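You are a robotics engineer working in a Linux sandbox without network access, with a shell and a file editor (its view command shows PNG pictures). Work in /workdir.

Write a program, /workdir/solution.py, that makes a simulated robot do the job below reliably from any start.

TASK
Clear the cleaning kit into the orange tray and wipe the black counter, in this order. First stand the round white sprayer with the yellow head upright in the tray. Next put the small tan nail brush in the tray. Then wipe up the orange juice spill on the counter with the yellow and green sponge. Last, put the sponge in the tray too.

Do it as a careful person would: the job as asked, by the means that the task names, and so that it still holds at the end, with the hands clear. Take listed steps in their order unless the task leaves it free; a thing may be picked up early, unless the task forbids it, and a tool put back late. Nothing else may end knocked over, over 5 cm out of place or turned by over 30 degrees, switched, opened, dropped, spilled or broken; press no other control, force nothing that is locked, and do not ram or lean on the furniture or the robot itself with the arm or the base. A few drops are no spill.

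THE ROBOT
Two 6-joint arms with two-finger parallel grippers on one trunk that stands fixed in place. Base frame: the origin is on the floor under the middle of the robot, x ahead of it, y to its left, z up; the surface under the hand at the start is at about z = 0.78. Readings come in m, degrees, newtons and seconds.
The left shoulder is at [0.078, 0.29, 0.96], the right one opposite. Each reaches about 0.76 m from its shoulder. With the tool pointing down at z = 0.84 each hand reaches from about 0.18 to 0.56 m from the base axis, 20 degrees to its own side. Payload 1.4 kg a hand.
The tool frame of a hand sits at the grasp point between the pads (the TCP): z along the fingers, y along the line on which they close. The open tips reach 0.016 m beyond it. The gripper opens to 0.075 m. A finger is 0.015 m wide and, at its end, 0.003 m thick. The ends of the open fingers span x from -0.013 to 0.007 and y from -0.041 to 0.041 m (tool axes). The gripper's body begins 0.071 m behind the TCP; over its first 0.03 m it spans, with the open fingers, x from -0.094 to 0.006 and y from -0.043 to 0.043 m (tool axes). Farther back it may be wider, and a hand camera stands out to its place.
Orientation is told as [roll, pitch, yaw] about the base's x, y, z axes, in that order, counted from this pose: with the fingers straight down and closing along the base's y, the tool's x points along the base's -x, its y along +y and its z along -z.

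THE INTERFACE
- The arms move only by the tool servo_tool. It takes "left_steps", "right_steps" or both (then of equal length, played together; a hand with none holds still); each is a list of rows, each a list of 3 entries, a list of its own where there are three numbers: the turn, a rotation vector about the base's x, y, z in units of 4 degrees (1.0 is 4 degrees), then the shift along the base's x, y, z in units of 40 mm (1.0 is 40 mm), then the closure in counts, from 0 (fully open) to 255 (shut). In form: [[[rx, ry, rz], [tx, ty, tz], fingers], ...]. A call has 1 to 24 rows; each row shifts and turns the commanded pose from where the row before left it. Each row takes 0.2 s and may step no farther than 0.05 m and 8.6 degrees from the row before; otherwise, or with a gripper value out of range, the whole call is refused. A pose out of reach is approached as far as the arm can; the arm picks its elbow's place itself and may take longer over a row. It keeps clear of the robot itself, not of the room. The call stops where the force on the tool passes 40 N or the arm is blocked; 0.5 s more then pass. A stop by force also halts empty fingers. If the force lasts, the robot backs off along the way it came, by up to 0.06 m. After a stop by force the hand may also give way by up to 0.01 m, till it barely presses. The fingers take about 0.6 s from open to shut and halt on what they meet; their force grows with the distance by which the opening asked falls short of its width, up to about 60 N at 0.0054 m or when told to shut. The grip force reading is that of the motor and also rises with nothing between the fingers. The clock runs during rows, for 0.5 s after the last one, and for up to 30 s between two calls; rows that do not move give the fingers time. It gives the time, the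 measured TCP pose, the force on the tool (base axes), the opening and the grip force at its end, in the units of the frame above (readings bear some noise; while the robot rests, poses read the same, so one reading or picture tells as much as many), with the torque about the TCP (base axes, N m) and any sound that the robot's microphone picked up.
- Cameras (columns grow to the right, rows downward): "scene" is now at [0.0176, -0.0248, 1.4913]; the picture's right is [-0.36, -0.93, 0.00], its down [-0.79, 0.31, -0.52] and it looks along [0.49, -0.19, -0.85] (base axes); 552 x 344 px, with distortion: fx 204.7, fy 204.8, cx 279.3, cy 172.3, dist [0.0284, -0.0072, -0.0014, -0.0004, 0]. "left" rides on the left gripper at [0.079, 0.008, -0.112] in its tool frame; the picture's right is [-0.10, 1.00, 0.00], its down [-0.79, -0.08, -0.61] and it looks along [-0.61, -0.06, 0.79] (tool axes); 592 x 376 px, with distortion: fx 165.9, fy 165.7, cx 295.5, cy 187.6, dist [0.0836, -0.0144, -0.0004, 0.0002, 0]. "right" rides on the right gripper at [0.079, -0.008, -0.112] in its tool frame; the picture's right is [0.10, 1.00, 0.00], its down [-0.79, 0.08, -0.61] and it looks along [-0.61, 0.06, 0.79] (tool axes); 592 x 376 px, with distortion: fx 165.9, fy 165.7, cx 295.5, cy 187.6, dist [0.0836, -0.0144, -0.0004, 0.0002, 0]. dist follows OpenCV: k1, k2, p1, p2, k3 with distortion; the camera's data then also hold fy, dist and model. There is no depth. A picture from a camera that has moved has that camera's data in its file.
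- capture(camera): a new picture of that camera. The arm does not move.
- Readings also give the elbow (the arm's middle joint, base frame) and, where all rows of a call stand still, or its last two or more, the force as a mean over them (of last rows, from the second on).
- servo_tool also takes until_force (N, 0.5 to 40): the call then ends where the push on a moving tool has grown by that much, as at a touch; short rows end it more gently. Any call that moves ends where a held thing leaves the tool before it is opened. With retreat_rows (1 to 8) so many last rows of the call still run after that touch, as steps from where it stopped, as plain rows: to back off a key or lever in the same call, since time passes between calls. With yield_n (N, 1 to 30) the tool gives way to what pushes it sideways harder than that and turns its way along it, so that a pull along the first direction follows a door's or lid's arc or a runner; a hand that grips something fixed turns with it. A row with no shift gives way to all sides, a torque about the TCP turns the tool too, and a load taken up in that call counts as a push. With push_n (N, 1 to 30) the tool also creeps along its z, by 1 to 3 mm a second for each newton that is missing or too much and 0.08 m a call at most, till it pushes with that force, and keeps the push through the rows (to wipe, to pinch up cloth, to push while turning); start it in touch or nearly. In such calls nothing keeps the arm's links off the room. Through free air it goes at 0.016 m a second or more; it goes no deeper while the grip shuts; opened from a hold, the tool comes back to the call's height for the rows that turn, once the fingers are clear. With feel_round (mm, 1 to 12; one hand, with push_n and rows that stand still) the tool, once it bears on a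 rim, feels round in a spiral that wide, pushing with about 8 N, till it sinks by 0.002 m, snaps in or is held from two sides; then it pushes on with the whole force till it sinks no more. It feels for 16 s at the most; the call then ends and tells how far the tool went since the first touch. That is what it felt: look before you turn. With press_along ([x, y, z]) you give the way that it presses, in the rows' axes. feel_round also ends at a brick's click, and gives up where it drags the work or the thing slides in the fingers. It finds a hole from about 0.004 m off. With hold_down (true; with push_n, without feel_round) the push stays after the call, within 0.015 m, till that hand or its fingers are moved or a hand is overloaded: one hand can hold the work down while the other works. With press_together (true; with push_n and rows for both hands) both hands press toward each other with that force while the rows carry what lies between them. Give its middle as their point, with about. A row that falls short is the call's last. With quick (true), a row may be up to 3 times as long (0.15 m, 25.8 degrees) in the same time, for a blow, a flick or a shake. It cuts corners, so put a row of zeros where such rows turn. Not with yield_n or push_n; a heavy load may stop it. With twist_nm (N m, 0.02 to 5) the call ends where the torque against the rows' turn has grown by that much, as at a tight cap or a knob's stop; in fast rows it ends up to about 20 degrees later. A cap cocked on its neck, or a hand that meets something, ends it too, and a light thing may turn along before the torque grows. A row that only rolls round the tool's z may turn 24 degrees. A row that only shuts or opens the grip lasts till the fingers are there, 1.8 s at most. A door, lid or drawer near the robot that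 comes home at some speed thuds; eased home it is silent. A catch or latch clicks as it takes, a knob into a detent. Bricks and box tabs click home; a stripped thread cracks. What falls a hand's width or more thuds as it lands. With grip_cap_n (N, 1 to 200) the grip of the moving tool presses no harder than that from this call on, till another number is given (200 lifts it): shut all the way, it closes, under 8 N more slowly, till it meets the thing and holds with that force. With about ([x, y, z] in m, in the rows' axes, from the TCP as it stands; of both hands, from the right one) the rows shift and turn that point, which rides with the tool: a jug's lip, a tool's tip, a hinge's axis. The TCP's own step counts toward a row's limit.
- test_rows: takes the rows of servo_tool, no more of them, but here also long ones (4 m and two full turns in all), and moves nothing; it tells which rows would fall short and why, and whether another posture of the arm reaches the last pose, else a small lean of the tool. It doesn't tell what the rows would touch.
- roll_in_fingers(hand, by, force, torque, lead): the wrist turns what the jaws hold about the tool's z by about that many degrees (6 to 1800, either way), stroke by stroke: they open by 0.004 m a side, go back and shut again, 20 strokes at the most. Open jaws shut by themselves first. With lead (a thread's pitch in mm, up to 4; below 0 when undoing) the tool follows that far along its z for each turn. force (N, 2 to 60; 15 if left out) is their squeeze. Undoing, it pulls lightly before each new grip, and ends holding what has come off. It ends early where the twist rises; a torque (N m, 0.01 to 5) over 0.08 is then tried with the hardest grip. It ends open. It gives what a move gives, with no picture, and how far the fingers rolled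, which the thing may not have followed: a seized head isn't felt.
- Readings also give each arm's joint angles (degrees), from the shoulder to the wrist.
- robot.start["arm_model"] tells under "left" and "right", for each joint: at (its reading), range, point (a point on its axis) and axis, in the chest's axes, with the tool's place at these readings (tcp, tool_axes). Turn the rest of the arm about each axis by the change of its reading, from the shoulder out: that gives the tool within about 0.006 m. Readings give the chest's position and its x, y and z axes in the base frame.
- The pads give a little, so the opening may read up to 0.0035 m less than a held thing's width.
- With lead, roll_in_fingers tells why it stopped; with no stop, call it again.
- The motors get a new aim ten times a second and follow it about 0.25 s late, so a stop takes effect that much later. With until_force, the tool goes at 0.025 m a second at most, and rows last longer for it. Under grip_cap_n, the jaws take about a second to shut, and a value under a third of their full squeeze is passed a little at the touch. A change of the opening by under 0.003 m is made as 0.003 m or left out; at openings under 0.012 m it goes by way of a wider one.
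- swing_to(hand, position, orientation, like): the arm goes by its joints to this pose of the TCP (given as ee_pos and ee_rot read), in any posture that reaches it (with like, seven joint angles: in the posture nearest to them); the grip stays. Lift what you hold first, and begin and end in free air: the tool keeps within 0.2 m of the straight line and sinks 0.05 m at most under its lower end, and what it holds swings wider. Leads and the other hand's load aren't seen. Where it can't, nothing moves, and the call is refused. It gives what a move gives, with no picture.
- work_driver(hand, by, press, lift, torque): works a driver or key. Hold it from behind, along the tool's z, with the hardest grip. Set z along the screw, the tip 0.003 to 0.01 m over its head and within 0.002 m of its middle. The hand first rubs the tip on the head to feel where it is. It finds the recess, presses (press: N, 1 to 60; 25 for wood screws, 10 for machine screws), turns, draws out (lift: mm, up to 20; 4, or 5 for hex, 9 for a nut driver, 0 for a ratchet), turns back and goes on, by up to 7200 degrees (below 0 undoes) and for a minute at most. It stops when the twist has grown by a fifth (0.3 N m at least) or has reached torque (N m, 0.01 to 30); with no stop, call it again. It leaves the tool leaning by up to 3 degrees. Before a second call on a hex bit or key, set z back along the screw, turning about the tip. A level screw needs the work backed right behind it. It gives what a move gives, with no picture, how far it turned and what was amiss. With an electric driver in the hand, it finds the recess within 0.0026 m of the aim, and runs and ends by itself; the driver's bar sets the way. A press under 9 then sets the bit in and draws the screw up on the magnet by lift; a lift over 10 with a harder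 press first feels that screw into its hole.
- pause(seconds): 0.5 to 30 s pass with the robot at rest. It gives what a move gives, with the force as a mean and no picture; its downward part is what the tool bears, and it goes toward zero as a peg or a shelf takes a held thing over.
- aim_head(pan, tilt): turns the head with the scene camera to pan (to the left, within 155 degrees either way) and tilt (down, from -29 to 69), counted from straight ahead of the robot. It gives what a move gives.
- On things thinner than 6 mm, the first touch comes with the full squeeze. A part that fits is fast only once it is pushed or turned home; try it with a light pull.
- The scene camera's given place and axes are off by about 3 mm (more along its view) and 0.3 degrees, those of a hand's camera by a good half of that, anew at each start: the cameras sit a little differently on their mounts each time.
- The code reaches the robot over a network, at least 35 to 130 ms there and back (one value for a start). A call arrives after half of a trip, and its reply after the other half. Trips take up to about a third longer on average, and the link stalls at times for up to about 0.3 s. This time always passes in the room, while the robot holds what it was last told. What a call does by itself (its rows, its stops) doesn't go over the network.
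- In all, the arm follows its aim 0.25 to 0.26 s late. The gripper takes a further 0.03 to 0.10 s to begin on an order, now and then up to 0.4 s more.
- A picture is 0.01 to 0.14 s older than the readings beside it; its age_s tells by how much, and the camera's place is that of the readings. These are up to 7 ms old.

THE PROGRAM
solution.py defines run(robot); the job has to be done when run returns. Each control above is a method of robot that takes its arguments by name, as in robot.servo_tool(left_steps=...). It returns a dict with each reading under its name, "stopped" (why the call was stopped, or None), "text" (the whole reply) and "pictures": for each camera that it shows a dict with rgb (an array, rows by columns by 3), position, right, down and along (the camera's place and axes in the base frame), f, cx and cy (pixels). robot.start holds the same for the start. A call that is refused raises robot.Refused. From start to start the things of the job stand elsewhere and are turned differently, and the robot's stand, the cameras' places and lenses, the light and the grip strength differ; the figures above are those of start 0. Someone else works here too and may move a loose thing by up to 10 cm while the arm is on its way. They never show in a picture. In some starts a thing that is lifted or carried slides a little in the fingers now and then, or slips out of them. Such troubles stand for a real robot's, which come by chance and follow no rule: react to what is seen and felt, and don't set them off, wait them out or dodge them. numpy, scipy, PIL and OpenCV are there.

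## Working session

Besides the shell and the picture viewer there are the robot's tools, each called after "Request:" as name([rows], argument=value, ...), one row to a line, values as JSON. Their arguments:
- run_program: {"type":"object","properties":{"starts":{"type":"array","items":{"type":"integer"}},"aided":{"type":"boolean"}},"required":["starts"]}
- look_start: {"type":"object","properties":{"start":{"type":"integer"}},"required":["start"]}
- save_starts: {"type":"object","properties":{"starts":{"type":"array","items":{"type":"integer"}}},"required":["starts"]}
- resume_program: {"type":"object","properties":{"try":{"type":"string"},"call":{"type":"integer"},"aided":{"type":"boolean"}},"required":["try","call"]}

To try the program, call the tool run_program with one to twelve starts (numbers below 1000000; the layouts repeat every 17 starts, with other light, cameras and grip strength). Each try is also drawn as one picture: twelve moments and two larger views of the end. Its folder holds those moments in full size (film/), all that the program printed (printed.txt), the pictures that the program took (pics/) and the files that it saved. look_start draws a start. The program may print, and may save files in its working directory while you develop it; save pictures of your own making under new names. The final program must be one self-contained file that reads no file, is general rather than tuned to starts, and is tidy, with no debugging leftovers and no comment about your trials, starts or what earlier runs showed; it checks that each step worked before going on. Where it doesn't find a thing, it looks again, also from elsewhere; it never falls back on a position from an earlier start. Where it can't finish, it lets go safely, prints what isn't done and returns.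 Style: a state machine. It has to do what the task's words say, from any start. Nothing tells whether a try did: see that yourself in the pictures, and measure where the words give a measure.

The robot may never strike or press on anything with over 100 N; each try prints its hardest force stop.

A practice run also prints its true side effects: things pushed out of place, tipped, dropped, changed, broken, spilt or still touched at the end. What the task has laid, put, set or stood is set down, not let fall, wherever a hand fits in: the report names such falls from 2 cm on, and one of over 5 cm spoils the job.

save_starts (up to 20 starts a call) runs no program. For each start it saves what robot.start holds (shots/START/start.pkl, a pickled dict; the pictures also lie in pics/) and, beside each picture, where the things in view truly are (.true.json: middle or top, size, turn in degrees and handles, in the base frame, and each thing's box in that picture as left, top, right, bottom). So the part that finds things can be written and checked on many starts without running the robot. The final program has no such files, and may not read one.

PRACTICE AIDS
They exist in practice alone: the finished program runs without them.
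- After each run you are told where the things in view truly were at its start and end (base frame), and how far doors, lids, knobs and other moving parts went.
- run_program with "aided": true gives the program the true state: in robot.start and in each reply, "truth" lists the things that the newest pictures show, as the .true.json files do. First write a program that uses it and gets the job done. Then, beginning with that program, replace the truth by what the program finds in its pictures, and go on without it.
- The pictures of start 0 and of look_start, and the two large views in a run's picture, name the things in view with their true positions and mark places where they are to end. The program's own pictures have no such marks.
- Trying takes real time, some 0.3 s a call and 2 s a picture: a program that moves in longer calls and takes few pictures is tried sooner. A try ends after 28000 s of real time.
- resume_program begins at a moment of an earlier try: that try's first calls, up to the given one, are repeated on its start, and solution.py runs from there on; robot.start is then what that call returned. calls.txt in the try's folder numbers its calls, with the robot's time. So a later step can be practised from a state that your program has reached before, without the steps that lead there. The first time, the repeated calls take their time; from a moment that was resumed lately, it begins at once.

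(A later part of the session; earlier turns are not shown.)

```bash
cd /workdir && ls && wc -l src/* && cat src/10_geometry.py src/20_shapes.py
```

```text
dev
pics
runs
shots
solution.py
src
start0
viz
  167 src/10_geometry.py
  173 src/20_shapes.py
  482 src/30_vision.py
  224 src/40_arm.py
  267 src/50_plans.py
  379 src/60_job.py
 1692 total
"""Clear the cleaning kit into the orange tray and wipe the juice off the counter.

A state machine (class Job) does the four steps in order and looks at the result of each.
Things are found by fitting their outlines in the pictures. The tray also serves as the target
against which the arms' joint readings are calibrated. Lengths are in metres, angles in degrees,
and a pose is a 4 x 4 matrix in the base frame; most functions also take stacks of poses.
"""
import itertools
import re
from collections import Counter

import cv2
import numpy as np
from scipy.ndimage import distance_transform_edt, gaussian_filter1d, map_coordinates
from scipy.spatial.transform import Rotation

COUNTER = 0.78
X, Y, Z = np.eye(3)


class Setback(Exception):
    """A step did not go as planned and has to be tried again."""


# ---------------------------------------------------------------- geometry

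def unit(v):
    return v / (np.linalg.norm(v, axis=-1, keepdims=True) + 1e-12)


def wrap(angle, period=360.0):
    return (angle + period / 2) % period - period / 2


def shift(offset):
    offset = np.asarray(offset, float)
    pose = np.tile(np.eye(4), offset.shape[:-1] + (1, 1))
    pose[..., :3, 3] = offset
    return pose


def turn(rotvec):
    rotvec = np.asarray(rotvec, float)
    pose = np.tile(np.eye(4), rotvec.shape[:-1] + (1, 1))
    matrices = Rotation.from_rotvec(rotvec.reshape(-1, 3), degrees=True).as_matrix()
    pose[..., :3, :3] = matrices.reshape(rotvec.shape[:-1] + (3, 3))
    return pose


def about(axis, angle):
    return turn(np.multiply.outer(angle, axis))


def upright(x, y, z, yaw):
    return shift(np.stack(np.broadcast_arrays(x, y, z), -1)) @ about(Z, yaw)


def tool_turn(heading, lean=0.0, roll=0.0):
    """Fingers down, their tips swung toward the heading by lean, the camera behind them."""
    return about(Z, heading) @ about(X, roll) @ about(Y, 180.0 - np.asarray(lean))


def place_of(pose):
    return pose[..., :3, 3]


def yaw_of(pose):
    return np.degrees(np.arctan2(pose[..., 1, 0], pose[..., 0, 0]))


def tilt_of(pose):
    return np.degrees(np.arccos(np.clip(pose[..., 2, 2], -1, 1)))


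def inverse(pose):
    return np.linalg.inv(pose)


def apply(pose, points):
    return points @ np.swapaxes(pose[..., :3, :3], -1, -2) + pose[..., None, :3, 3]


def difference(start, end):
    """The rotation vector and the shift that lead from one pose to another."""
    rotation = Rotation.from_matrix(end[:3, :3] @ start[:3, :3].T)
    return rotation.as_rotvec(degrees=True), place_of(end) - place_of(start)


def displaced(pose, rotvec, offset):
    """The pose turned about its own origin and shifted, both in the base's axes."""
    return shift(place_of(pose) + offset) @ turn(rotvec) @ shift(-place_of(pose)) @ pose


def between(start, end, step, step_angle=5.0):
    """Evenly spaced poses on the straight way after start, up to end."""
    rotvec, offset = difference(start, end)
    count = int(max(1, np.ceil(np.linalg.norm(offset) / step),
                    np.ceil(np.linalg.norm(rotvec) / step_angle)))
    share = np.arange(1, count + 1)[:, None] / count
    return displaced(start, share * rotvec, share * offset)


def raised(pose, height):
    return shift(Z * height) @ pose


def standing(pose, height=COUNTER):
    return upright(pose[0, 3], pose[1, 3], height, yaw_of(pose))


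def aligned(pose, like):
    """A block looks the same turned by half a turn: take the turn that is nearer to a known pose."""
    return pose if pose[:3, 0] @ like[:3, 0] >= 0 else pose @ about(Z, 180.0)


def differ(first, second, length, angle):
    rotvec, offset = difference(first, second)
    return np.linalg.norm(offset) > length or np.linalg.norm(rotvec) > angle


def grid(*ranges):
    """All combinations of the ranges, as one array for each."""
    return np.array(list(itertools.product(*ranges)), float).T


def corners(xs, ys, zs):
    return grid(xs, ys, zs).T


def slab(length, width, radius, *heights):
    """The outline of a rounded rectangle at each of the heights."""
    angle = np.radians(np.add.outer([0, 90, 180, 270], np.linspace(0, 90, 5)))
    x = np.array([[1], [-1], [-1], [1]]) * (length / 2 - radius) + radius * np.cos(angle)
    y = np.array([[1], [1], [-1], [-1]]) * (width / 2 - radius) + radius * np.sin(angle)
    return np.vstack([np.c_[x.ravel(), y.ravel(), np.full(x.size, z)] for z in heights])


def lathe(*profile):
    """Rings round the z axis, each given as (radius, height)."""
    angle = np.linspace(0, 2 * np.pi, 20, endpoint=False)
    return np.vstack([np.c_[r * np.cos(angle), r * np.sin(angle), np.full(20, z)]
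                      for r, z in profile])


def box_distance(points, low, high):
    """Signed distance of points from an axis-parallel box."""
    out = np.array([np.maximum(a - p, p - b) for p, a, b in zip(np.moveaxis(points, -1, 0), low, high)])
    return np.sqrt((np.maximum(out, 0) ** 2).sum(0)) + np.minimum(out.max(0), 0)


def robust_fit(residuals, spread, scales, start=None):
    """Parameters, expected within spread of zero, that bring most residuals (pixels) to zero."""
    spread = np.asarray(spread, float)
    x = np.zeros(len(spread)) if start is None else start / spread
    steps = np.eye(len(x)) * 1e-3
    for scale in scales:
        for _ in range(6):
            r = residuals(x * spread)
            slope = np.stack([(residuals((x + s) * spread) - r) * 1e3 for s in steps], 1)
            weighted = slope.T * (0.5 / (1 + (r / scale) ** 2) ** 2)
            change = np.linalg.solve(weighted @ slope + np.eye(len(x)), -weighted @ r - x)
            x = x + change
            if np.abs(change).max() < 0.003:
                break
    return x * spread, residuals(x * spread)


# ---------------------------------------------------------------- shapes
# A thing's frame lies in the middle of its underside, x along its length (or its nozzle).
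# "parts" gives, for each colour, the convex solids that make up its outline.

class Tray:
    name = "tray"
    floor, rim = 0.004, 0.058
    half_floor = np.array([0.112, 0.080])
    parts = {"orange": [
        np.vstack([slab(0.276, 0.213, 0.021, 0.0485, 0.0535), slab(0.265, 0.202, 0.016, rim)]),
        np.vstack([slab(0.222, 0.163, 0.011, 0.0005), slab(0.260, 0.194, 0.011, 0.052)])]}

    @classmethod
    def distance(cls, points):
        """Signed distance from the walls and the rim."""
        height = points[..., 2]
        out = box_distance(points[..., :2], -cls.half_floor, cls.half_floor)
        flare = 0.014 * np.clip(height / 0.05, 0, 1)
        wall = np.maximum(np.maximum(flare - out, out - flare - 0.005), height - cls.rim)
        lip = box_distance(np.stack([out, height], -1), [0.014, 0.048], [0.027, cls.rim])
        return np.minimum(wall, lip)


def in_tray(pose, tray):
    return bool(np.all(np.abs(place_of(inverse(tray) @ pose)[:2]) < Tray.half_floor))


class Block:
    """A box-like thing of two "layers", its top first, that is taken across its width."""
    approach, headroom = shift([0, 0, -0.07]), 0.0
    best_lean, tumbled, symmetric = 20, False, True

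    @classmethod
    def distance(cls, points):
        return box_distance(points, cls.size * [-0.5, -0.5, 0], cls.size * [0.5, 0.5, 1])

    @classmethod
    def skin(cls):
        return corners(np.linspace(-0.5, 0.5, 7), (-0.5, 0, 0.5), (0, 1)) * cls.size

    @classmethod
    def rolled(cls, angle):
        """The block's pose when it is rolled about its length by the angle and rests on a surface."""
        pose = about(X, angle) @ shift(-Z * cls.size[2] / 2)
        return raised(pose, -apply(pose, np.vstack(list(cls.layers.values())))[:, 2].min())

    @classmethod
    def rolled_layers(cls, angle):
        return {colour: apply(cls.rolled(angle), solid) for colour, solid in cls.layers.items()}


class Brush(Block):
    name = "nail brush"
    size = np.array([0.095, 0.036, 0.034])
    width, grip_opening, give = 0.036, 0.0, 0.0
    approach_opening, release_opening, fingertips_at = 0.062, 0.048, 0.008
    layers = {"tan": np.vstack([slab(0.0946, 0.0356, 0.012, 0.018, 0.0295),
                                slab(0.0866, 0.0276, 0.008, 0.0135, 0.034)]),
              "white": slab(0.074, 0.024, 0.004, 0.0, 0.0135)}
    parts = {"tan": [layers["tan"]]}


class BrushOnSide(Brush):
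    """A block that has tumbled is taken by its upper edge; on its side, its top faces along y."""
    size, layers = Brush.size[[0, 2, 1]], Brush.rolled_layers(-90)
    parts = {"tan": [layers["tan"]]}
    best_lean, tumbled, symmetric, fingertips_at = 0, True, False, 0.02


class BrushOnBack(Brush):
    layers = Brush.rolled_layers(180)
    parts = {"tan": [layers["tan"]]}
    best_lean, tumbled, fingertips_at = 0, True, 0.02


class Sponge(Block):
    name = "sponge"
    size = np.array([0.094, 0.064, 0.032])
    width, grip_opening, give = 0.041, 0.041, 0.006
    approach_opening, release_opening, fingertips_at = 0.075, 0.075, 0.009
    layers = {"green": slab(0.0905, 0.062, 0.003, 0.023, 0.031),
              "yellow": slab(0.0905, 0.062, 0.003, 0.0, 0.023)}
    parts = {"sponge": [slab(0.0905, 0.062, 0.003, 0.002, 0.0295)]}


class SpongeOnSide(Sponge):
    size, layers = Sponge.size[[0, 2, 1]], Sponge.rolled_layers(-90)
    parts = {"sponge": [np.vstack(list(layers.values()))]}
    width, grip_opening, approach_opening, release_opening = 0.02, 0.02, 0.06, 0.05
    best_lean, tumbled, symmetric, fingertips_at = 0, True, False, 0.042


class SpongeOnBack(Sponge):
    layers = Sponge.rolled_layers(180)
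    best_lean, tumbled, fingertips_at = 0, True, 0.016


class BrushTop(Brush):
    """In the tray the sides take on its orange, and only the top keeps its own colour."""
    parts = {"tan": [np.vstack([slab(0.0946, 0.0356, 0.012, 0.027), slab(0.0866, 0.0276, 0.008, 0.034)])]}


class SpongeTop(Sponge):
    parts = {"green": [slab(0.0905, 0.062, 0.003, 0.026, 0.031)]}


TUMBLED = {Brush: (BrushOnSide, BrushOnBack), Sponge: (SpongeOnSide, SpongeOnBack)}


class Sprayer:
    name, tumbled, symmetric = "sprayer", False, False
    width, grip_opening, give = 0.02, 0.0, 0.0
    approach_opening, release_opening = 0.06, 0.05
    approach, headroom = shift([0.04, 0, -0.045]), 0.035
    profile = ((0.036, 0), (0.040, 0.015), (0.044, 0.05), (0.0435, 0.065), (0.040, 0.08),
               (0.032, 0.097), (0.021, 0.109), (0.013, 0.114))
    head = np.array([[x, y, z] for y in (-0.0075, 0.0075) for x, z in (
        (-0.023, 0.163), (-0.022, 0.175), (-0.003, 0.189), (0.047, 0.188), (0.047, 0.174),
        (0.005, 0.164))])
    parts = {"yellow": [head, lathe((0.0098, 0.143), (0.0098, 0.166))],
             "white": [lathe(*profile), lathe((0.013, 0.11), (0.013, 0.125))]}

    @classmethod
    def distance(cls, points):
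        off_axis = np.hypot(points[..., 0], points[..., 1])
        along = points[..., 2] - np.clip(points[..., 2], 0.02, 0.07)
        return np.min([np.hypot(off_axis, along) - 0.045,
                       box_distance(points, [-0.016, -0.016, 0.11], [0.016, 0.016, 0.145]),
                       box_distance(points, [-0.024, -0.01, 0.143], [0.058, 0.01, 0.19]),
                       box_distance(points, [0.025, -0.006, 0.112], [0.066, 0.006, 0.17])], 0)

    @classmethod
    def skin(cls):
        return np.vstack([lathe(*cls.profile[:6]), cls.head, [[0.066, 0, 0.114], [0.058, 0, 0.18]]])


class Gripper:
    """The hand's shape in its tool frame."""
    widest, for_nudging = 0.075, 0.015
    # Cross-sections of a finger: z, x of its back and front edges, thickness.
    finger = np.array([[0.016, -0.008, 0.007, 0.003], [-0.005, -0.022, 0.008, 0.007],
                       [-0.045, -0.051, 0.011, 0.018], [-0.066, -0.060, 0.010, 0.024]])

    @classmethod
    def solids(cls, opening):
        """The convex solids that hide part of the hand camera's picture."""
        half = opening / 2
        solids = [corners((-0.094, 0.006), (-0.048, 0.048), (-0.085, -0.06)),
                  corners((-0.075, -0.014), (-0.03, 0.03), (-0.18, -0.07)),
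                  corners((-0.094, 0.01), (-half - 0.024, half + 0.024), (-0.07, -0.06))]
        for side in (-1, 1):
            solids.append(np.vstack([corners((back, front), (side * half, side * (half + t)), (z,))
                                     for z, back, front, t in cls.finger]))
        return solids

    @classmethod
    def fingers(cls, opening):
        depth = np.linspace(-0.016, 0.056, 10)
        back, front, thick = (np.interp(depth, -cls.finger[:, 0], cls.finger[:, k]) for k in (1, 2, 3))
        return np.vstack([corners((b, (b + f) / 2, f), side * (opening / 2 + np.array([0, t])), (-d,))
                          for d, b, f, t in zip(depth, back, front, thick) for side in (-1, 1)])

    @classmethod
    def body(cls, opening):
        half = max(0.048, opening / 2 + 0.024)
        return np.vstack([
            corners(np.linspace(-0.094, 0.01, 6), np.linspace(-half, half, 7), (-0.058,)),
            corners((-0.094, -0.044, 0.006), (-0.045, 0, 0.045), (-0.08, -0.10)),
            corners((-0.074, -0.014), (-0.025, 0.025), (-0.125, -0.15)),
            corners((0.02, 0.045), (-0.012, 0.012), (-0.116,)),
            corners((0.071, 0.086, 0.101), (-0.021, 0.021), (-0.136, -0.107))])
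```

```bash
cd /workdir && cat src/30_vision.py
```

```text
# ---------------------------------------------------------------- vision

class View:
    """A picture and its camera. For a hand camera, hand is the tool's pose in the camera's frame."""

    # Hue range, saturation range and least chroma (of 255).
    COLOURS = {"orange": (3, 17, 0.30, 1.0, 18), "tan": (18, 38, 0.28, 0.85, 14),
               "green": (90, 165, 0.12, 1.0, 6), "yellow": (39, 66, 0.38, 1.0, 10)}

    def __init__(self, picture, hand=None, opening=None):
        axes = np.array([picture["right"], picture["down"], picture["along"]], float).T
        self.pose = shift(picture["position"])
        self.pose[:3, :3] = Rotation.from_matrix(axes).as_matrix()
        self.focal = picture["f"]
        self.matrix = np.array([[picture["f"], 0, picture["cx"]],
                                [0, picture.get("fy", picture["f"]), picture["cy"]], [0, 0, 1.0]])
        self.lens = np.array(picture.get("dist", np.zeros(5)), float)
        self.image = white_balanced(developed(np.asarray(picture["rgb"], np.float32)))
        self.hue, self.saturation, value = cv2.split(cv2.cvtColor(self.image / 255, cv2.COLOR_RGB2HSV))
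        self.value = value * 255
        hidden = np.ones(self.value.shape, bool)
        hidden[1:-1, 1:-1] = False
        if hand is not None:
            hidden |= self.silhouette(self.pose @ hand, Gripper.solids(opening))
        self.hidden = grown(hidden, 4)

    def project(self, points):
        """Pixels of base-frame points."""
        local = apply(inverse(self.pose), points)
        x, y = np.moveaxis(local[..., :2] / np.maximum(local[..., 2:], 1e-3), -1, 0)
        k1, k2, p1, p2, k3 = self.lens
        r = np.minimum(x * x + y * y, 4.5)
        gain = 1 + r * (k1 + r * (k2 + r * k3))
        flat = np.stack([x * gain + 2 * p1 * x * y + p2 * (r + 2 * x * x),
                         y * gain + 2 * p2 * x * y + p1 * (r + 2 * y * y)], -1)
        return np.clip(flat * np.diag(self.matrix)[:2] + self.matrix[:2, 2], -3000, 3000)

    def rays(self, pixels):
        """Directions of pixels in the camera's own axes."""
        if len(pixels) == 0:
            return np.zeros((0, 3))
        flat = cv2.undistortPointsIter(np.asarray(pixels, float).reshape(-1, 1, 2), self.matrix,
                                       self.lens, None, None, (3, 30, 1e-6))[:, 0]
        return unit(np.c_[flat, np.ones(len(flat))])

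    def on_level(self, pixels, height):
        """Where the pixels' rays come down to that height."""
        rays = self.rays(pixels) @ self.pose[:3, :3].T
        eye = place_of(self.pose)
        return eye + rays * ((height - eye[2]) / np.minimum(rays[:, 2], -0.02))[:, None]

    def looks_down_on(self, pose):
        """Whether a thing is seen steeply enough to tell where it is."""
        x, y, z = place_of(self.pose - pose)
        return np.hypot(x, y) < 1.2 * z

    def silhouette(self, pose, solids):
        mask = np.zeros(self.value.shape, np.uint8)
        for solid in solids:
            points = apply(pose, solid)
            points = points[apply(inverse(self.pose), points)[:, 2] > 0.005]
            if len(points) > 2:
                hull = cv2.convexHull(self.project(points).astype(np.float32))
                cv2.fillConvexPoly(mask, np.round(hull * 8).astype(np.int32), 1, shift=3)
        return mask > 0

    def mask(self, colour):
        if colour == "sponge":
            return closed(self.mask("green") | self.mask("yellow"))
        if colour == "rough":
            smooth = cv2.GaussianBlur(self.value, (0, 0), 1.5) + 1e-3
            return cv2.GaussianBlur(np.abs(self.value / smooth - 1), (0, 0), 1.5) > 0.028
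        if colour == "white":
            return (self.saturation < 0.25) & (self.value > 62)
        hue0, hue1, least, most, chroma = self.COLOURS[colour]
        mask = ((self.hue >= hue0) & (self.hue <= hue1) & (self.saturation >= least)
                & (self.saturation <= most) & (self.value * self.saturation >= chroma))
        return closed(mask) if colour == "green" else mask

    def outline(self, blob):
        """Rays along the part of a blob's edge that is in plain view, to a fraction of a pixel."""
        contours = cv2.findContours(blob.astype(np.uint8), cv2.RETR_EXTERNAL, cv2.CHAIN_APPROX_NONE)[0]
        edge = gaussian_filter1d(max(contours, key=len)[:, 0].astype(float), 1.5, axis=0, mode="wrap")
        along = unit(np.roll(edge, -1, 0) - np.roll(edge, 1, 0))
        outward = np.c_[-along[:, 1], along[:, 0]]
        samples = edge[:, None] + outward[:, None] * np.arange(-3, 3.6, 0.5)[:, None]
        colour = np.stack([map_coordinates(self.image[..., k], samples[..., ::-1].transpose(2, 0, 1),
                                           order=1, mode="nearest") for k in range(3)], -1)
        contrast = colour[:, :1] - colour[:, -1:]
        strength = (contrast ** 2).sum(-1)
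        inside = np.clip(((colour - colour[:, -1:]) * contrast).sum(-1) / (strength + 1e-6), 0, 1)
        column, row = np.round(edge).astype(int).T
        keep = ~self.hidden[row, column] & (strength[:, 0] > 100)
        pixels = (edge + outward * (inside.sum(1, keepdims=True) / 2 - 3.25))[keep]
        return self.rays(pixels[::1 + len(pixels) // 250])

    def gaps(self, pose, solids, rays):
        """By how many pixels each ray passes outside the solids, when they are at that pose."""
        to_camera = inverse(self.pose) @ pose
        gaps = []
        for solid in solids:
            seen = unit(apply(to_camera, solid))
            axis = unit(seen.sum(0))
            across = unit(np.cross(axis, Y))
            flat = seen @ np.c_[across, np.cross(axis, across)] / np.maximum(seen @ axis, 0.05)[:, None]
            hull = seen[cv2.convexHull(flat.astype(np.float32), returnPoints=False)[:, 0]]
            gaps.append((rays @ unit(np.cross(np.roll(hull, -1, 0), hull)).T).max(1))
        return np.min(gaps, 0) * self.focal


def developed(image):
    """The image with less grain; a very dark one is also brightened."""
    level = max(np.percentile(image.max(-1), 80), 1.0)
    if level > 58:
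        return cv2.GaussianBlur(image, (0, 0), 0.7)
    return (100 * (cv2.GaussianBlur(image, (0, 0), 1.2) / level) ** 0.75).astype(np.float32)


def white_balanced(image):
    """The image with its colour cast taken out, so that what is nearly grey in it comes out grey."""
    pixels = image[::4, ::4].reshape(-1, 3)
    pixels = pixels[(pixels.min(1) > 35) & (pixels.max(1) < 240)]
    tints, cast = pixels / pixels.mean(1, keepdims=True), np.ones(3, np.float32)
    for play in (0.2, 0.1, 0.06):
        grey = tints[np.abs(tints - cast).max(1) < play]
        if len(grey) > 100:
            cast = np.median(grey, 0)
    return image / cast


def grown(mask, radius):
    disc = cv2.getStructuringElement(cv2.MORPH_ELLIPSE, (2 * radius + 1, 2 * radius + 1))
    return cv2.dilate(mask.astype(np.uint8), disc) > 0


def closed(mask):
    return cv2.morphologyEx(mask.astype(np.uint8), cv2.MORPH_CLOSE, np.ones((3, 3))) > 0


def blobs(mask, least=15):
    """The mask's connected patches, largest first."""
    mask = cv2.morphologyEx(mask.astype(np.uint8), cv2.MORPH_OPEN, np.ones((3, 3)))
    _, labels, stats, _ = cv2.connectedComponentsWithStats(mask)
    order = 1 + np.argsort(-stats[1:, cv2.CC_STAT_AREA])
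    return [labels == k for k in order if stats[k, cv2.CC_STAT_AREA] >= least]


def hull_of(blob):
    hull = cv2.convexHull(pixels_of(blob).astype(np.int32))
    return cv2.fillConvexPoly(np.zeros(blob.shape, np.uint8), hull, 1) > 0


def pixels_of(mask):
    return np.argwhere(mask)[:, ::-1]


def footprint(view, blob, height):
    """Middle, length, width and yaw of the smallest rectangle round a blob at that height."""
    points = view.on_level(pixels_of(blob & grown(~blob, 1)), height)[:, :2]
    middle, sides, yaw = cv2.minAreaRect(points.astype(np.float32))
    return np.array(middle), max(sides), min(sides), yaw + (90 if sides[1] > sides[0] else 0)


def refine(view, shape, pose, edges, spread, scales=(6, 2.5, 1.0), pivot=None):
    """Fit a pose to outline rays (by colour); spread holds the play along and about the axes.

    The axes are the base's, through the thing's origin, unless a pivot's pose gives others.
    Returns the pose and the share of the rays that lie on its outline.
    """
    free = np.flatnonzero(spread)
    pivot = shift(place_of(pose)) if pivot is None else pivot
    local = inverse(pivot) @ pose

    def posed(x):
        change = np.zeros(6)
        change[free] = x
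        return pivot @ shift(change[:3]) @ turn(change[3:]) @ local

    def residuals(x):
        trial = posed(x)
        return np.concatenate([view.gaps(trial, shape.parts[c], rays) for c, rays in edges.items()])

    x, gaps = robust_fit(residuals, np.asarray(spread)[free], scales)
    return posed(x), np.mean(np.abs(gaps) < 1.3)


def filled(view, shape, pose, colour):
    """How much of a thing's visible silhouette has its colour, and how much of it is visible."""
    region = view.silhouette(pose, shape.parts[colour])
    visible = region & ~view.hidden
    return view.mask(colour)[visible].sum() / max(visible.sum(), 1), visible.sum() / max(region.sum(), 1)


def find_tray(view, last=None):
    """The tray's pose; given its last pose, most of it may be hidden."""
    patches = blobs(view.mask("orange"), 100)[:3]
    rays = np.vstack([np.zeros((0, 3))] + [view.outline(blob) for blob in patches])
    if len(rays) < 40:
        return None
    middle, _, _, yaw = footprint(view, patches[0], COUNTER + Tray.rim)
    guesses = ([] if last is None else [last]) + [upright(*middle, COUNTER, yaw + extra) for extra in (0, 90)]
    best, best_share = None, 0.55 if last is None else 0.25
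    for guess in guesses:
        pose, _ = refine(view, Tray, guess, {"orange": rays}, (0.05, 0.05, 0, 0, 0, 20))
        share = outline_found(view, Tray, pose, "orange", rays)
        if share > best_share:
            best, best_share = pose, share + 0.03
    return best


def find_either_way(view, shape, tray, last=None):
    """A thing's shape as it lies, tumbled or not, and its pose; None if it is not seen."""
    pose = find_thing(view, shape, tray, last)
    if shape is Sprayer or (pose is not None and in_tray(pose, tray)):
        return None if pose is None else (shape, pose)
    best, best_match = None, 0.6
    for way in (shape, *TUMBLED[shape]):
        pose = find_thing(view, way, tray, last) if way.tumbled else pose
        match = 0.0 if pose is None else layers_match(view, way, pose) + 0.05 * (not way.tumbled)
        if match > best_match:
            best, best_match = (way, pose), match
        if match > 0.9:
            break
    return best


def layers_match(view, shape, pose, rigour=0.2):
    """The share of a block's silhouette in which its top's colour is there or not as it should be.

    Where the other layer should show its colour and does not, that counts less by rigour.
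    """
    (top_colour, top), (other_colour, other) = shape.layers.items()
    seen = [view.silhouette(pose, [solid]) & ~view.hidden for solid in (top, other)]
    whole = seen[0] | seen[1]
    eye, outward = place_of(inverse(pose) @ view.pose), top.mean(0) - other.mean(0)
    top_seen = seen[0] if (eye - top.mean(0)) @ outward > 0 else seen[0] & ~seen[1]
    if not whole.any():
        return 0.0
    coloured = view.mask(top_colour)
    worth = 1 - rigour * ~(top_seen | coloured | view.mask(other_colour))
    if top_colour == "tan" and coloured[whole].any():
        # Through the bristles the wood looks paler and rough; the juice is of a deeper colour.
        tones = view.saturation[whole & coloured]
        coloured &= (view.saturation > 0.84 * np.percentile(tones, 80)) | ~view.mask("rough")
        worth *= 1 - 3 * max(np.median(tones) - 0.5, 0)
    return np.mean(((coloured == top_seen) * worth)[whole])


def find_thing(view, shape, tray, last=None):
    """The pose of a thing of the kit. Given its last pose, it is sought near that, height included."""
    play = 0.0 if last is None else 0.008
    if shape is Sprayer:
        return find_sprayer(view, play, last)
    if shape.tumbled:
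        return find_tumbled(view, shape, *((np.eye(4), 0.88) if last is None else (last, 0.05)))
    if last is None or in_tray(last, tray):
        pose = find_block(view, BrushTop if shape is Brush else SpongeTop, tray, 0.15, play)
        if pose is not None and in_tray(pose, tray):
            return pose
    return find_block(view, shape, *((np.eye(4), 0.88) if last is None else (last, 0.15)), play)


def find_block(view, shape, near, reach, height_play):
    """The pose of the brush or the sponge lying flat within reach of another pose."""
    (colour, _), = shape.parts.items()
    best, best_score = None, 0.62
    for blob in block_patches(view, colour, view.mask(colour)):
        middle, length, _, yaw = footprint(view, blob, COUNTER + shape.size[2] - 0.006)
        rays = view.outline(blob)
        if not 0.04 < length < 0.26 or len(rays) < 20:
            continue
        if np.linalg.norm(middle - near[:2, 3]) > reach:
            continue
        if shape is Sponge and not is_sponge_coloured(view, blob):
            continue
        for guess in block_guesses(view, shape, blob, middle, length, yaw):
            for play in (height_play, 0.0):
                pose, share = refine(view, shape, guess, {colour: rays}, (0.03, 0.03, play, 0, 0, 30))
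                if -0.007 < pose[2, 3] - COUNTER < 0.014:
                    break
            fill, visible = filled(view, shape, pose, colour)
            score = outline_found(view, shape, pose, colour, rays) * fill + 0.05 * share
            if visible > 0.45 and score > best_score:
                best, best_score = pose, score
            if score > 0.92:
                break
    return best


def find_tumbled(view, shape, near, reach):
    """The pose of a block on its side or on its back; the bristles may hide part of the brush's wood."""
    (colour, _), = shape.parts.items()
    best, best_score = None, 0.0
    for blob in map(hull_of, block_patches(view, colour, closed(view.mask(colour)))):
        middle, length, _, yaw = footprint(view, blob, COUNTER + shape.size[2] / 2)
        rays = view.outline(blob)
        if not 0.04 < length < 0.26 or len(rays) < 20 or np.linalg.norm(middle - near[:2, 3]) > reach:
            continue
        for extra in range(0, 360, 45):
            pose, _ = refine(view, shape, upright(*middle, COUNTER, yaw + extra), {colour: rays},
                             (0.03, 0.03, 0, 0, 0, 30))
            region = view.silhouette(pose, shape.parts[colour]) & ~view.hidden
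            overlap = (region & blob).sum() / ((region | blob) & ~view.hidden).sum()
            fit = overlap * (1 + outline_found(view, shape, pose, colour, rays)) / 2
            score = fit * layers_match(view, shape, pose, 1.0) if fit > 0.58 else 0.0
            if score > best_score:
                best, best_score = pose, score
    return best


def sponge_lies_flat(view, spot):
    """Whether the sponge is seen to lie level near that spot, rather than tilted or lifted."""
    for shape in (SpongeTop, Sponge):
        (colour, solids), = shape.parts.items()
        for blob in blobs(view.mask(colour) & grown(view.silhouette(spot, solids), 30), 500)[:1]:
            rays = view.outline(blob)
            if len(rays) > 40:
                pose, share = refine(view, shape, spot, {colour: rays}, (0.02, 0.02, 0.008, 0, 0, 20), (20, 6, 1.0))
                if share > 0.72 and pose[2, 3] < spot[2, 3] + 0.014:
                    return True
    return False


def block_patches(view, colour, mask):
    """The patches of a mask that may be a block."""
    patches = blobs(mask, 30)[:6]
    if colour == "tan":
        patches += [part for blob in patches[:3] for part in blobs(paler_part(view, blob), 30)[:1]]
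    return patches


def paler_part(view, blob):
    """Where the brush and the juice run into each other, the brush is the paler and brighter one."""
    core = blob & ~grown(~blob, 2)
    if not core.any():
        return core
    level, _ = cv2.threshold((255 * view.saturation[core]).astype(np.uint8), 0, 1, cv2.THRESH_OTSU)
    pale = blob & (255 * view.saturation <= level)
    pale = cv2.morphologyEx(pale.astype(np.uint8), cv2.MORPH_OPEN, np.ones((5, 5))) > 0
    if not pale.any() or not (core & ~pale).any():
        return pale
    return pale & (np.percentile(view.value[pale], 70) > 1.2 * np.median(view.value[core & ~pale]))


def block_guesses(view, shape, blob, middle, length, yaw):
    """Poses to start a fit from: the blob's own, then its ends, as it may run into a neighbour."""
    for extra in (0, 90, 45, -45):
        yield upright(*middle, COUNTER, yaw + extra)
    if length > 1.2 * shape.size[0]:
        for end, extra in itertools.product((-1, 1), (0, 90, 45, -45)):
            spare = length - (shape.size[0] if extra == 0 else 0.055)
            yield upright(*middle, COUNTER, yaw) @ upright(end * spare / 2, 0, 0, extra)


def outline_found(view, shape, pose, colour, rays):
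    """The share of a thing's expected outline along which an edge was seen."""
    region = view.silhouette(pose, shape.parts[colour])
    expected = pixels_of(region & grown(~region, 1) & ~view.hidden)
    rays = rays[np.abs(view.gaps(pose, shape.parts[colour], rays)) < 1.2 + len(expected) / 400]
    if len(expected) < 10 or len(rays) < 10:
        return 0.0
    nearest = np.arccos(np.clip(view.rays(expected) @ rays.T, -1, 1).max(1)) * view.focal
    return np.mean(nearest < 2.5)


def is_sponge_coloured(view, blob):
    """Green alone may be soap, yellow alone the sprayer; the sponge's green is the darker one."""
    green, yellow = (blob & view.mask("green")).sum(), (blob & view.mask("yellow")).sum()
    return green > 0.03 * blob.sum() and (yellow > 0.02 * blob.sum()
                                          or np.median(view.saturation[blob]) < 0.6)


def sprayer_heads(view):
    """The patches that may be the sprayer's head: yellow, and in part purer than the sponge."""
    pure = view.saturation > 0.72
    return [blob for blob in blobs(view.mask("yellow"), 15)[:5] if pure[blob].mean() > 0.2]


def find_sprayer(view, height_play=0.0, last=None):
    """The pose of the sprayer standing upright; given its last pose, turned about like that."""
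    best, best_score = None, 0.6
    tilt_play = 250 * height_play
    for blob in sprayer_heads(view):
        middle, _, _, yaw = footprint(view, blob, COUNTER + 0.176)
        edges = {"yellow": view.outline(blob)}
        if len(edges["yellow"]) < 12:
            continue
        yaws = yaw + np.array([0, 180, 90, -90]) if last is None else [yaw_of(last)]
        guesses = [upright(*middle, COUNTER, guess) @ shift([-0.008, 0, 0]) for guess in yaws]
        for guess in ([] if last is None else [last]) + guesses:
            pose, _ = refine(view, Sprayer, guess, edges, (0.03, 0.03, 0, 0, 0, 40), (4, 1.5))
            pose, score = fit_sprayer(view, pose, edges, (0.02, 0.02, height_play, tilt_play, tilt_play, 20))
            if score > best_score:
                best, best_score = pose, score
            if score > 0.88:
                return best
    return best


def fit_sprayer(view, pose, edges, spread):
    """Refine the sprayer's pose with the outline of its body as well; returns it with a score."""
    body = blobs(view.mask("white") & grown(view.silhouette(pose, Sprayer.parts["white"]), 9), 60)
    if not body:
        return pose, 0.0
    pose, _ = refine(view, Sprayer, pose, dict(edges, white=view.outline(body[0])), spread, (3, 1.0))
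    on_head = np.mean(np.abs(view.gaps(pose, Sprayer.parts["yellow"], edges["yellow"])) < 1.5)
    fills = [filled(view, Sprayer, pose, colour)[0] for colour in Sprayer.parts]
    return pose, (on_head + sum(fills)) / 3 if min(fills) > 0.45 else 0.0


def find_held(view, shape, tool, held):
    """A held thing's pose in the tool's frame, given how it was held before; None if unclear."""
    edges = {}
    for colour, solids in shape.parts.items():
        expected = view.silhouette(tool @ held, solids) & ~view.hidden
        patches = blobs(view.mask(colour) & grown(expected, 45), 100)
        if not patches:
            return None
        edges[colour] = view.outline(max(patches, key=lambda blob: (blob & expected).sum()))
    if min(map(len, edges.values())) < 20:
        return None
    pose, _ = refine(view, shape, tool @ held, edges, (0.005, 0.001, 0.005, 1, 10, 1), (12, 4, 1.5), tool)
    found = [outline_found(view, shape, pose, colour, rays) for colour, rays in edges.items()]
    fills = [filled(view, shape, pose, colour)[0] for colour in edges]
    return inverse(tool) @ pose if np.mean(found) > 0.4 and min(fills) > 0.6 else None


def covered(view, things):
    """The pixels that show the things."""
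    mask = np.zeros(view.value.shape, bool)
    for shape, pose in things.items():
        for solids in shape.parts.values():
            mask |= view.silhouette(pose, solids)
    return grown(mask, 2)


class Spill:
    """The juice: the largest flat tan patch with bare counter round it."""

    def __init__(self, view, patch):
        self.juice = self.outset = view.on_level(pixels_of(patch), COUNTER)
        self.brightness = np.median(view.value[patch])

    @classmethod
    def find(cls, view, things):
        known = covered(view, things)
        for patch in blobs(view.mask("tan") & ~known, 60):
            middle, length, width, _ = footprint(view, patch, COUNTER)
            border = grown(patch, 5) & ~grown(patch, 2) & ~known
            bare = np.mean(view.value[border] < 0.6 * np.median(view.value[patch]))
            if bare > 0.75 and 0.04 < width and length < 0.25 and np.linalg.norm(middle) < 0.8:
                return cls(view, patch)
        return None

    def look_again(self, view, things, clutter):
        """Note the juice that is left; the film that a wipe leaves is much darker."""
        wet = view.mask("tan") & (view.value > 0.55 * self.brightness) & ~covered(view, things)
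        points = view.on_level(pixels_of(wet), COUNTER)
        away = np.linalg.norm(points[:, None] - self.outset[::5], axis=-1).min(-1)
        points = points[(away < 0.05) & (clutter.distance(points) > 0.005)]
        self.juice = points if len(points) > 2 else points[:0]


class Clutter:
    """The other things on the counter: a map of the distance from all that is not dark."""

    CORNER, CELL, CELLS, HEIGHT = np.array([0.1, -0.8]), 0.005, (180, 320), 0.04

    def __init__(self, view, things, spill):
        cells = np.moveaxis(np.indices(self.CELLS), 0, -1) * self.CELL + self.CORNER
        pixels = view.project(np.insert(cells, 2, COUNTER, -1))
        juice = np.zeros(view.value.shape, bool)
        juice[tuple(np.round(view.project(spill.outset)).astype(int).T[::-1])] = True
        bright = (view.value > 0.6 * spill.brightness) & ~covered(view, things) & ~grown(juice, 3)
        busy = np.any([np.zeros_like(bright), *blobs(bright, 30)], 0)
        taken = map_coordinates(busy, np.moveaxis(pixels[..., ::-1], -1, 0), order=0, cval=1)
        self.gaps = (distance_transform_edt(~taken) - distance_transform_edt(taken)) * self.CELL

    def distance(self, points):
        cells = np.moveaxis((points[..., :2] - self.CORNER) / self.CELL, -1, 0)
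        beside = map_coordinates(self.gaps, cells, order=1, mode="nearest")
        return np.maximum(beside, points[..., 2] - COUNTER - self.HEIGHT)
```

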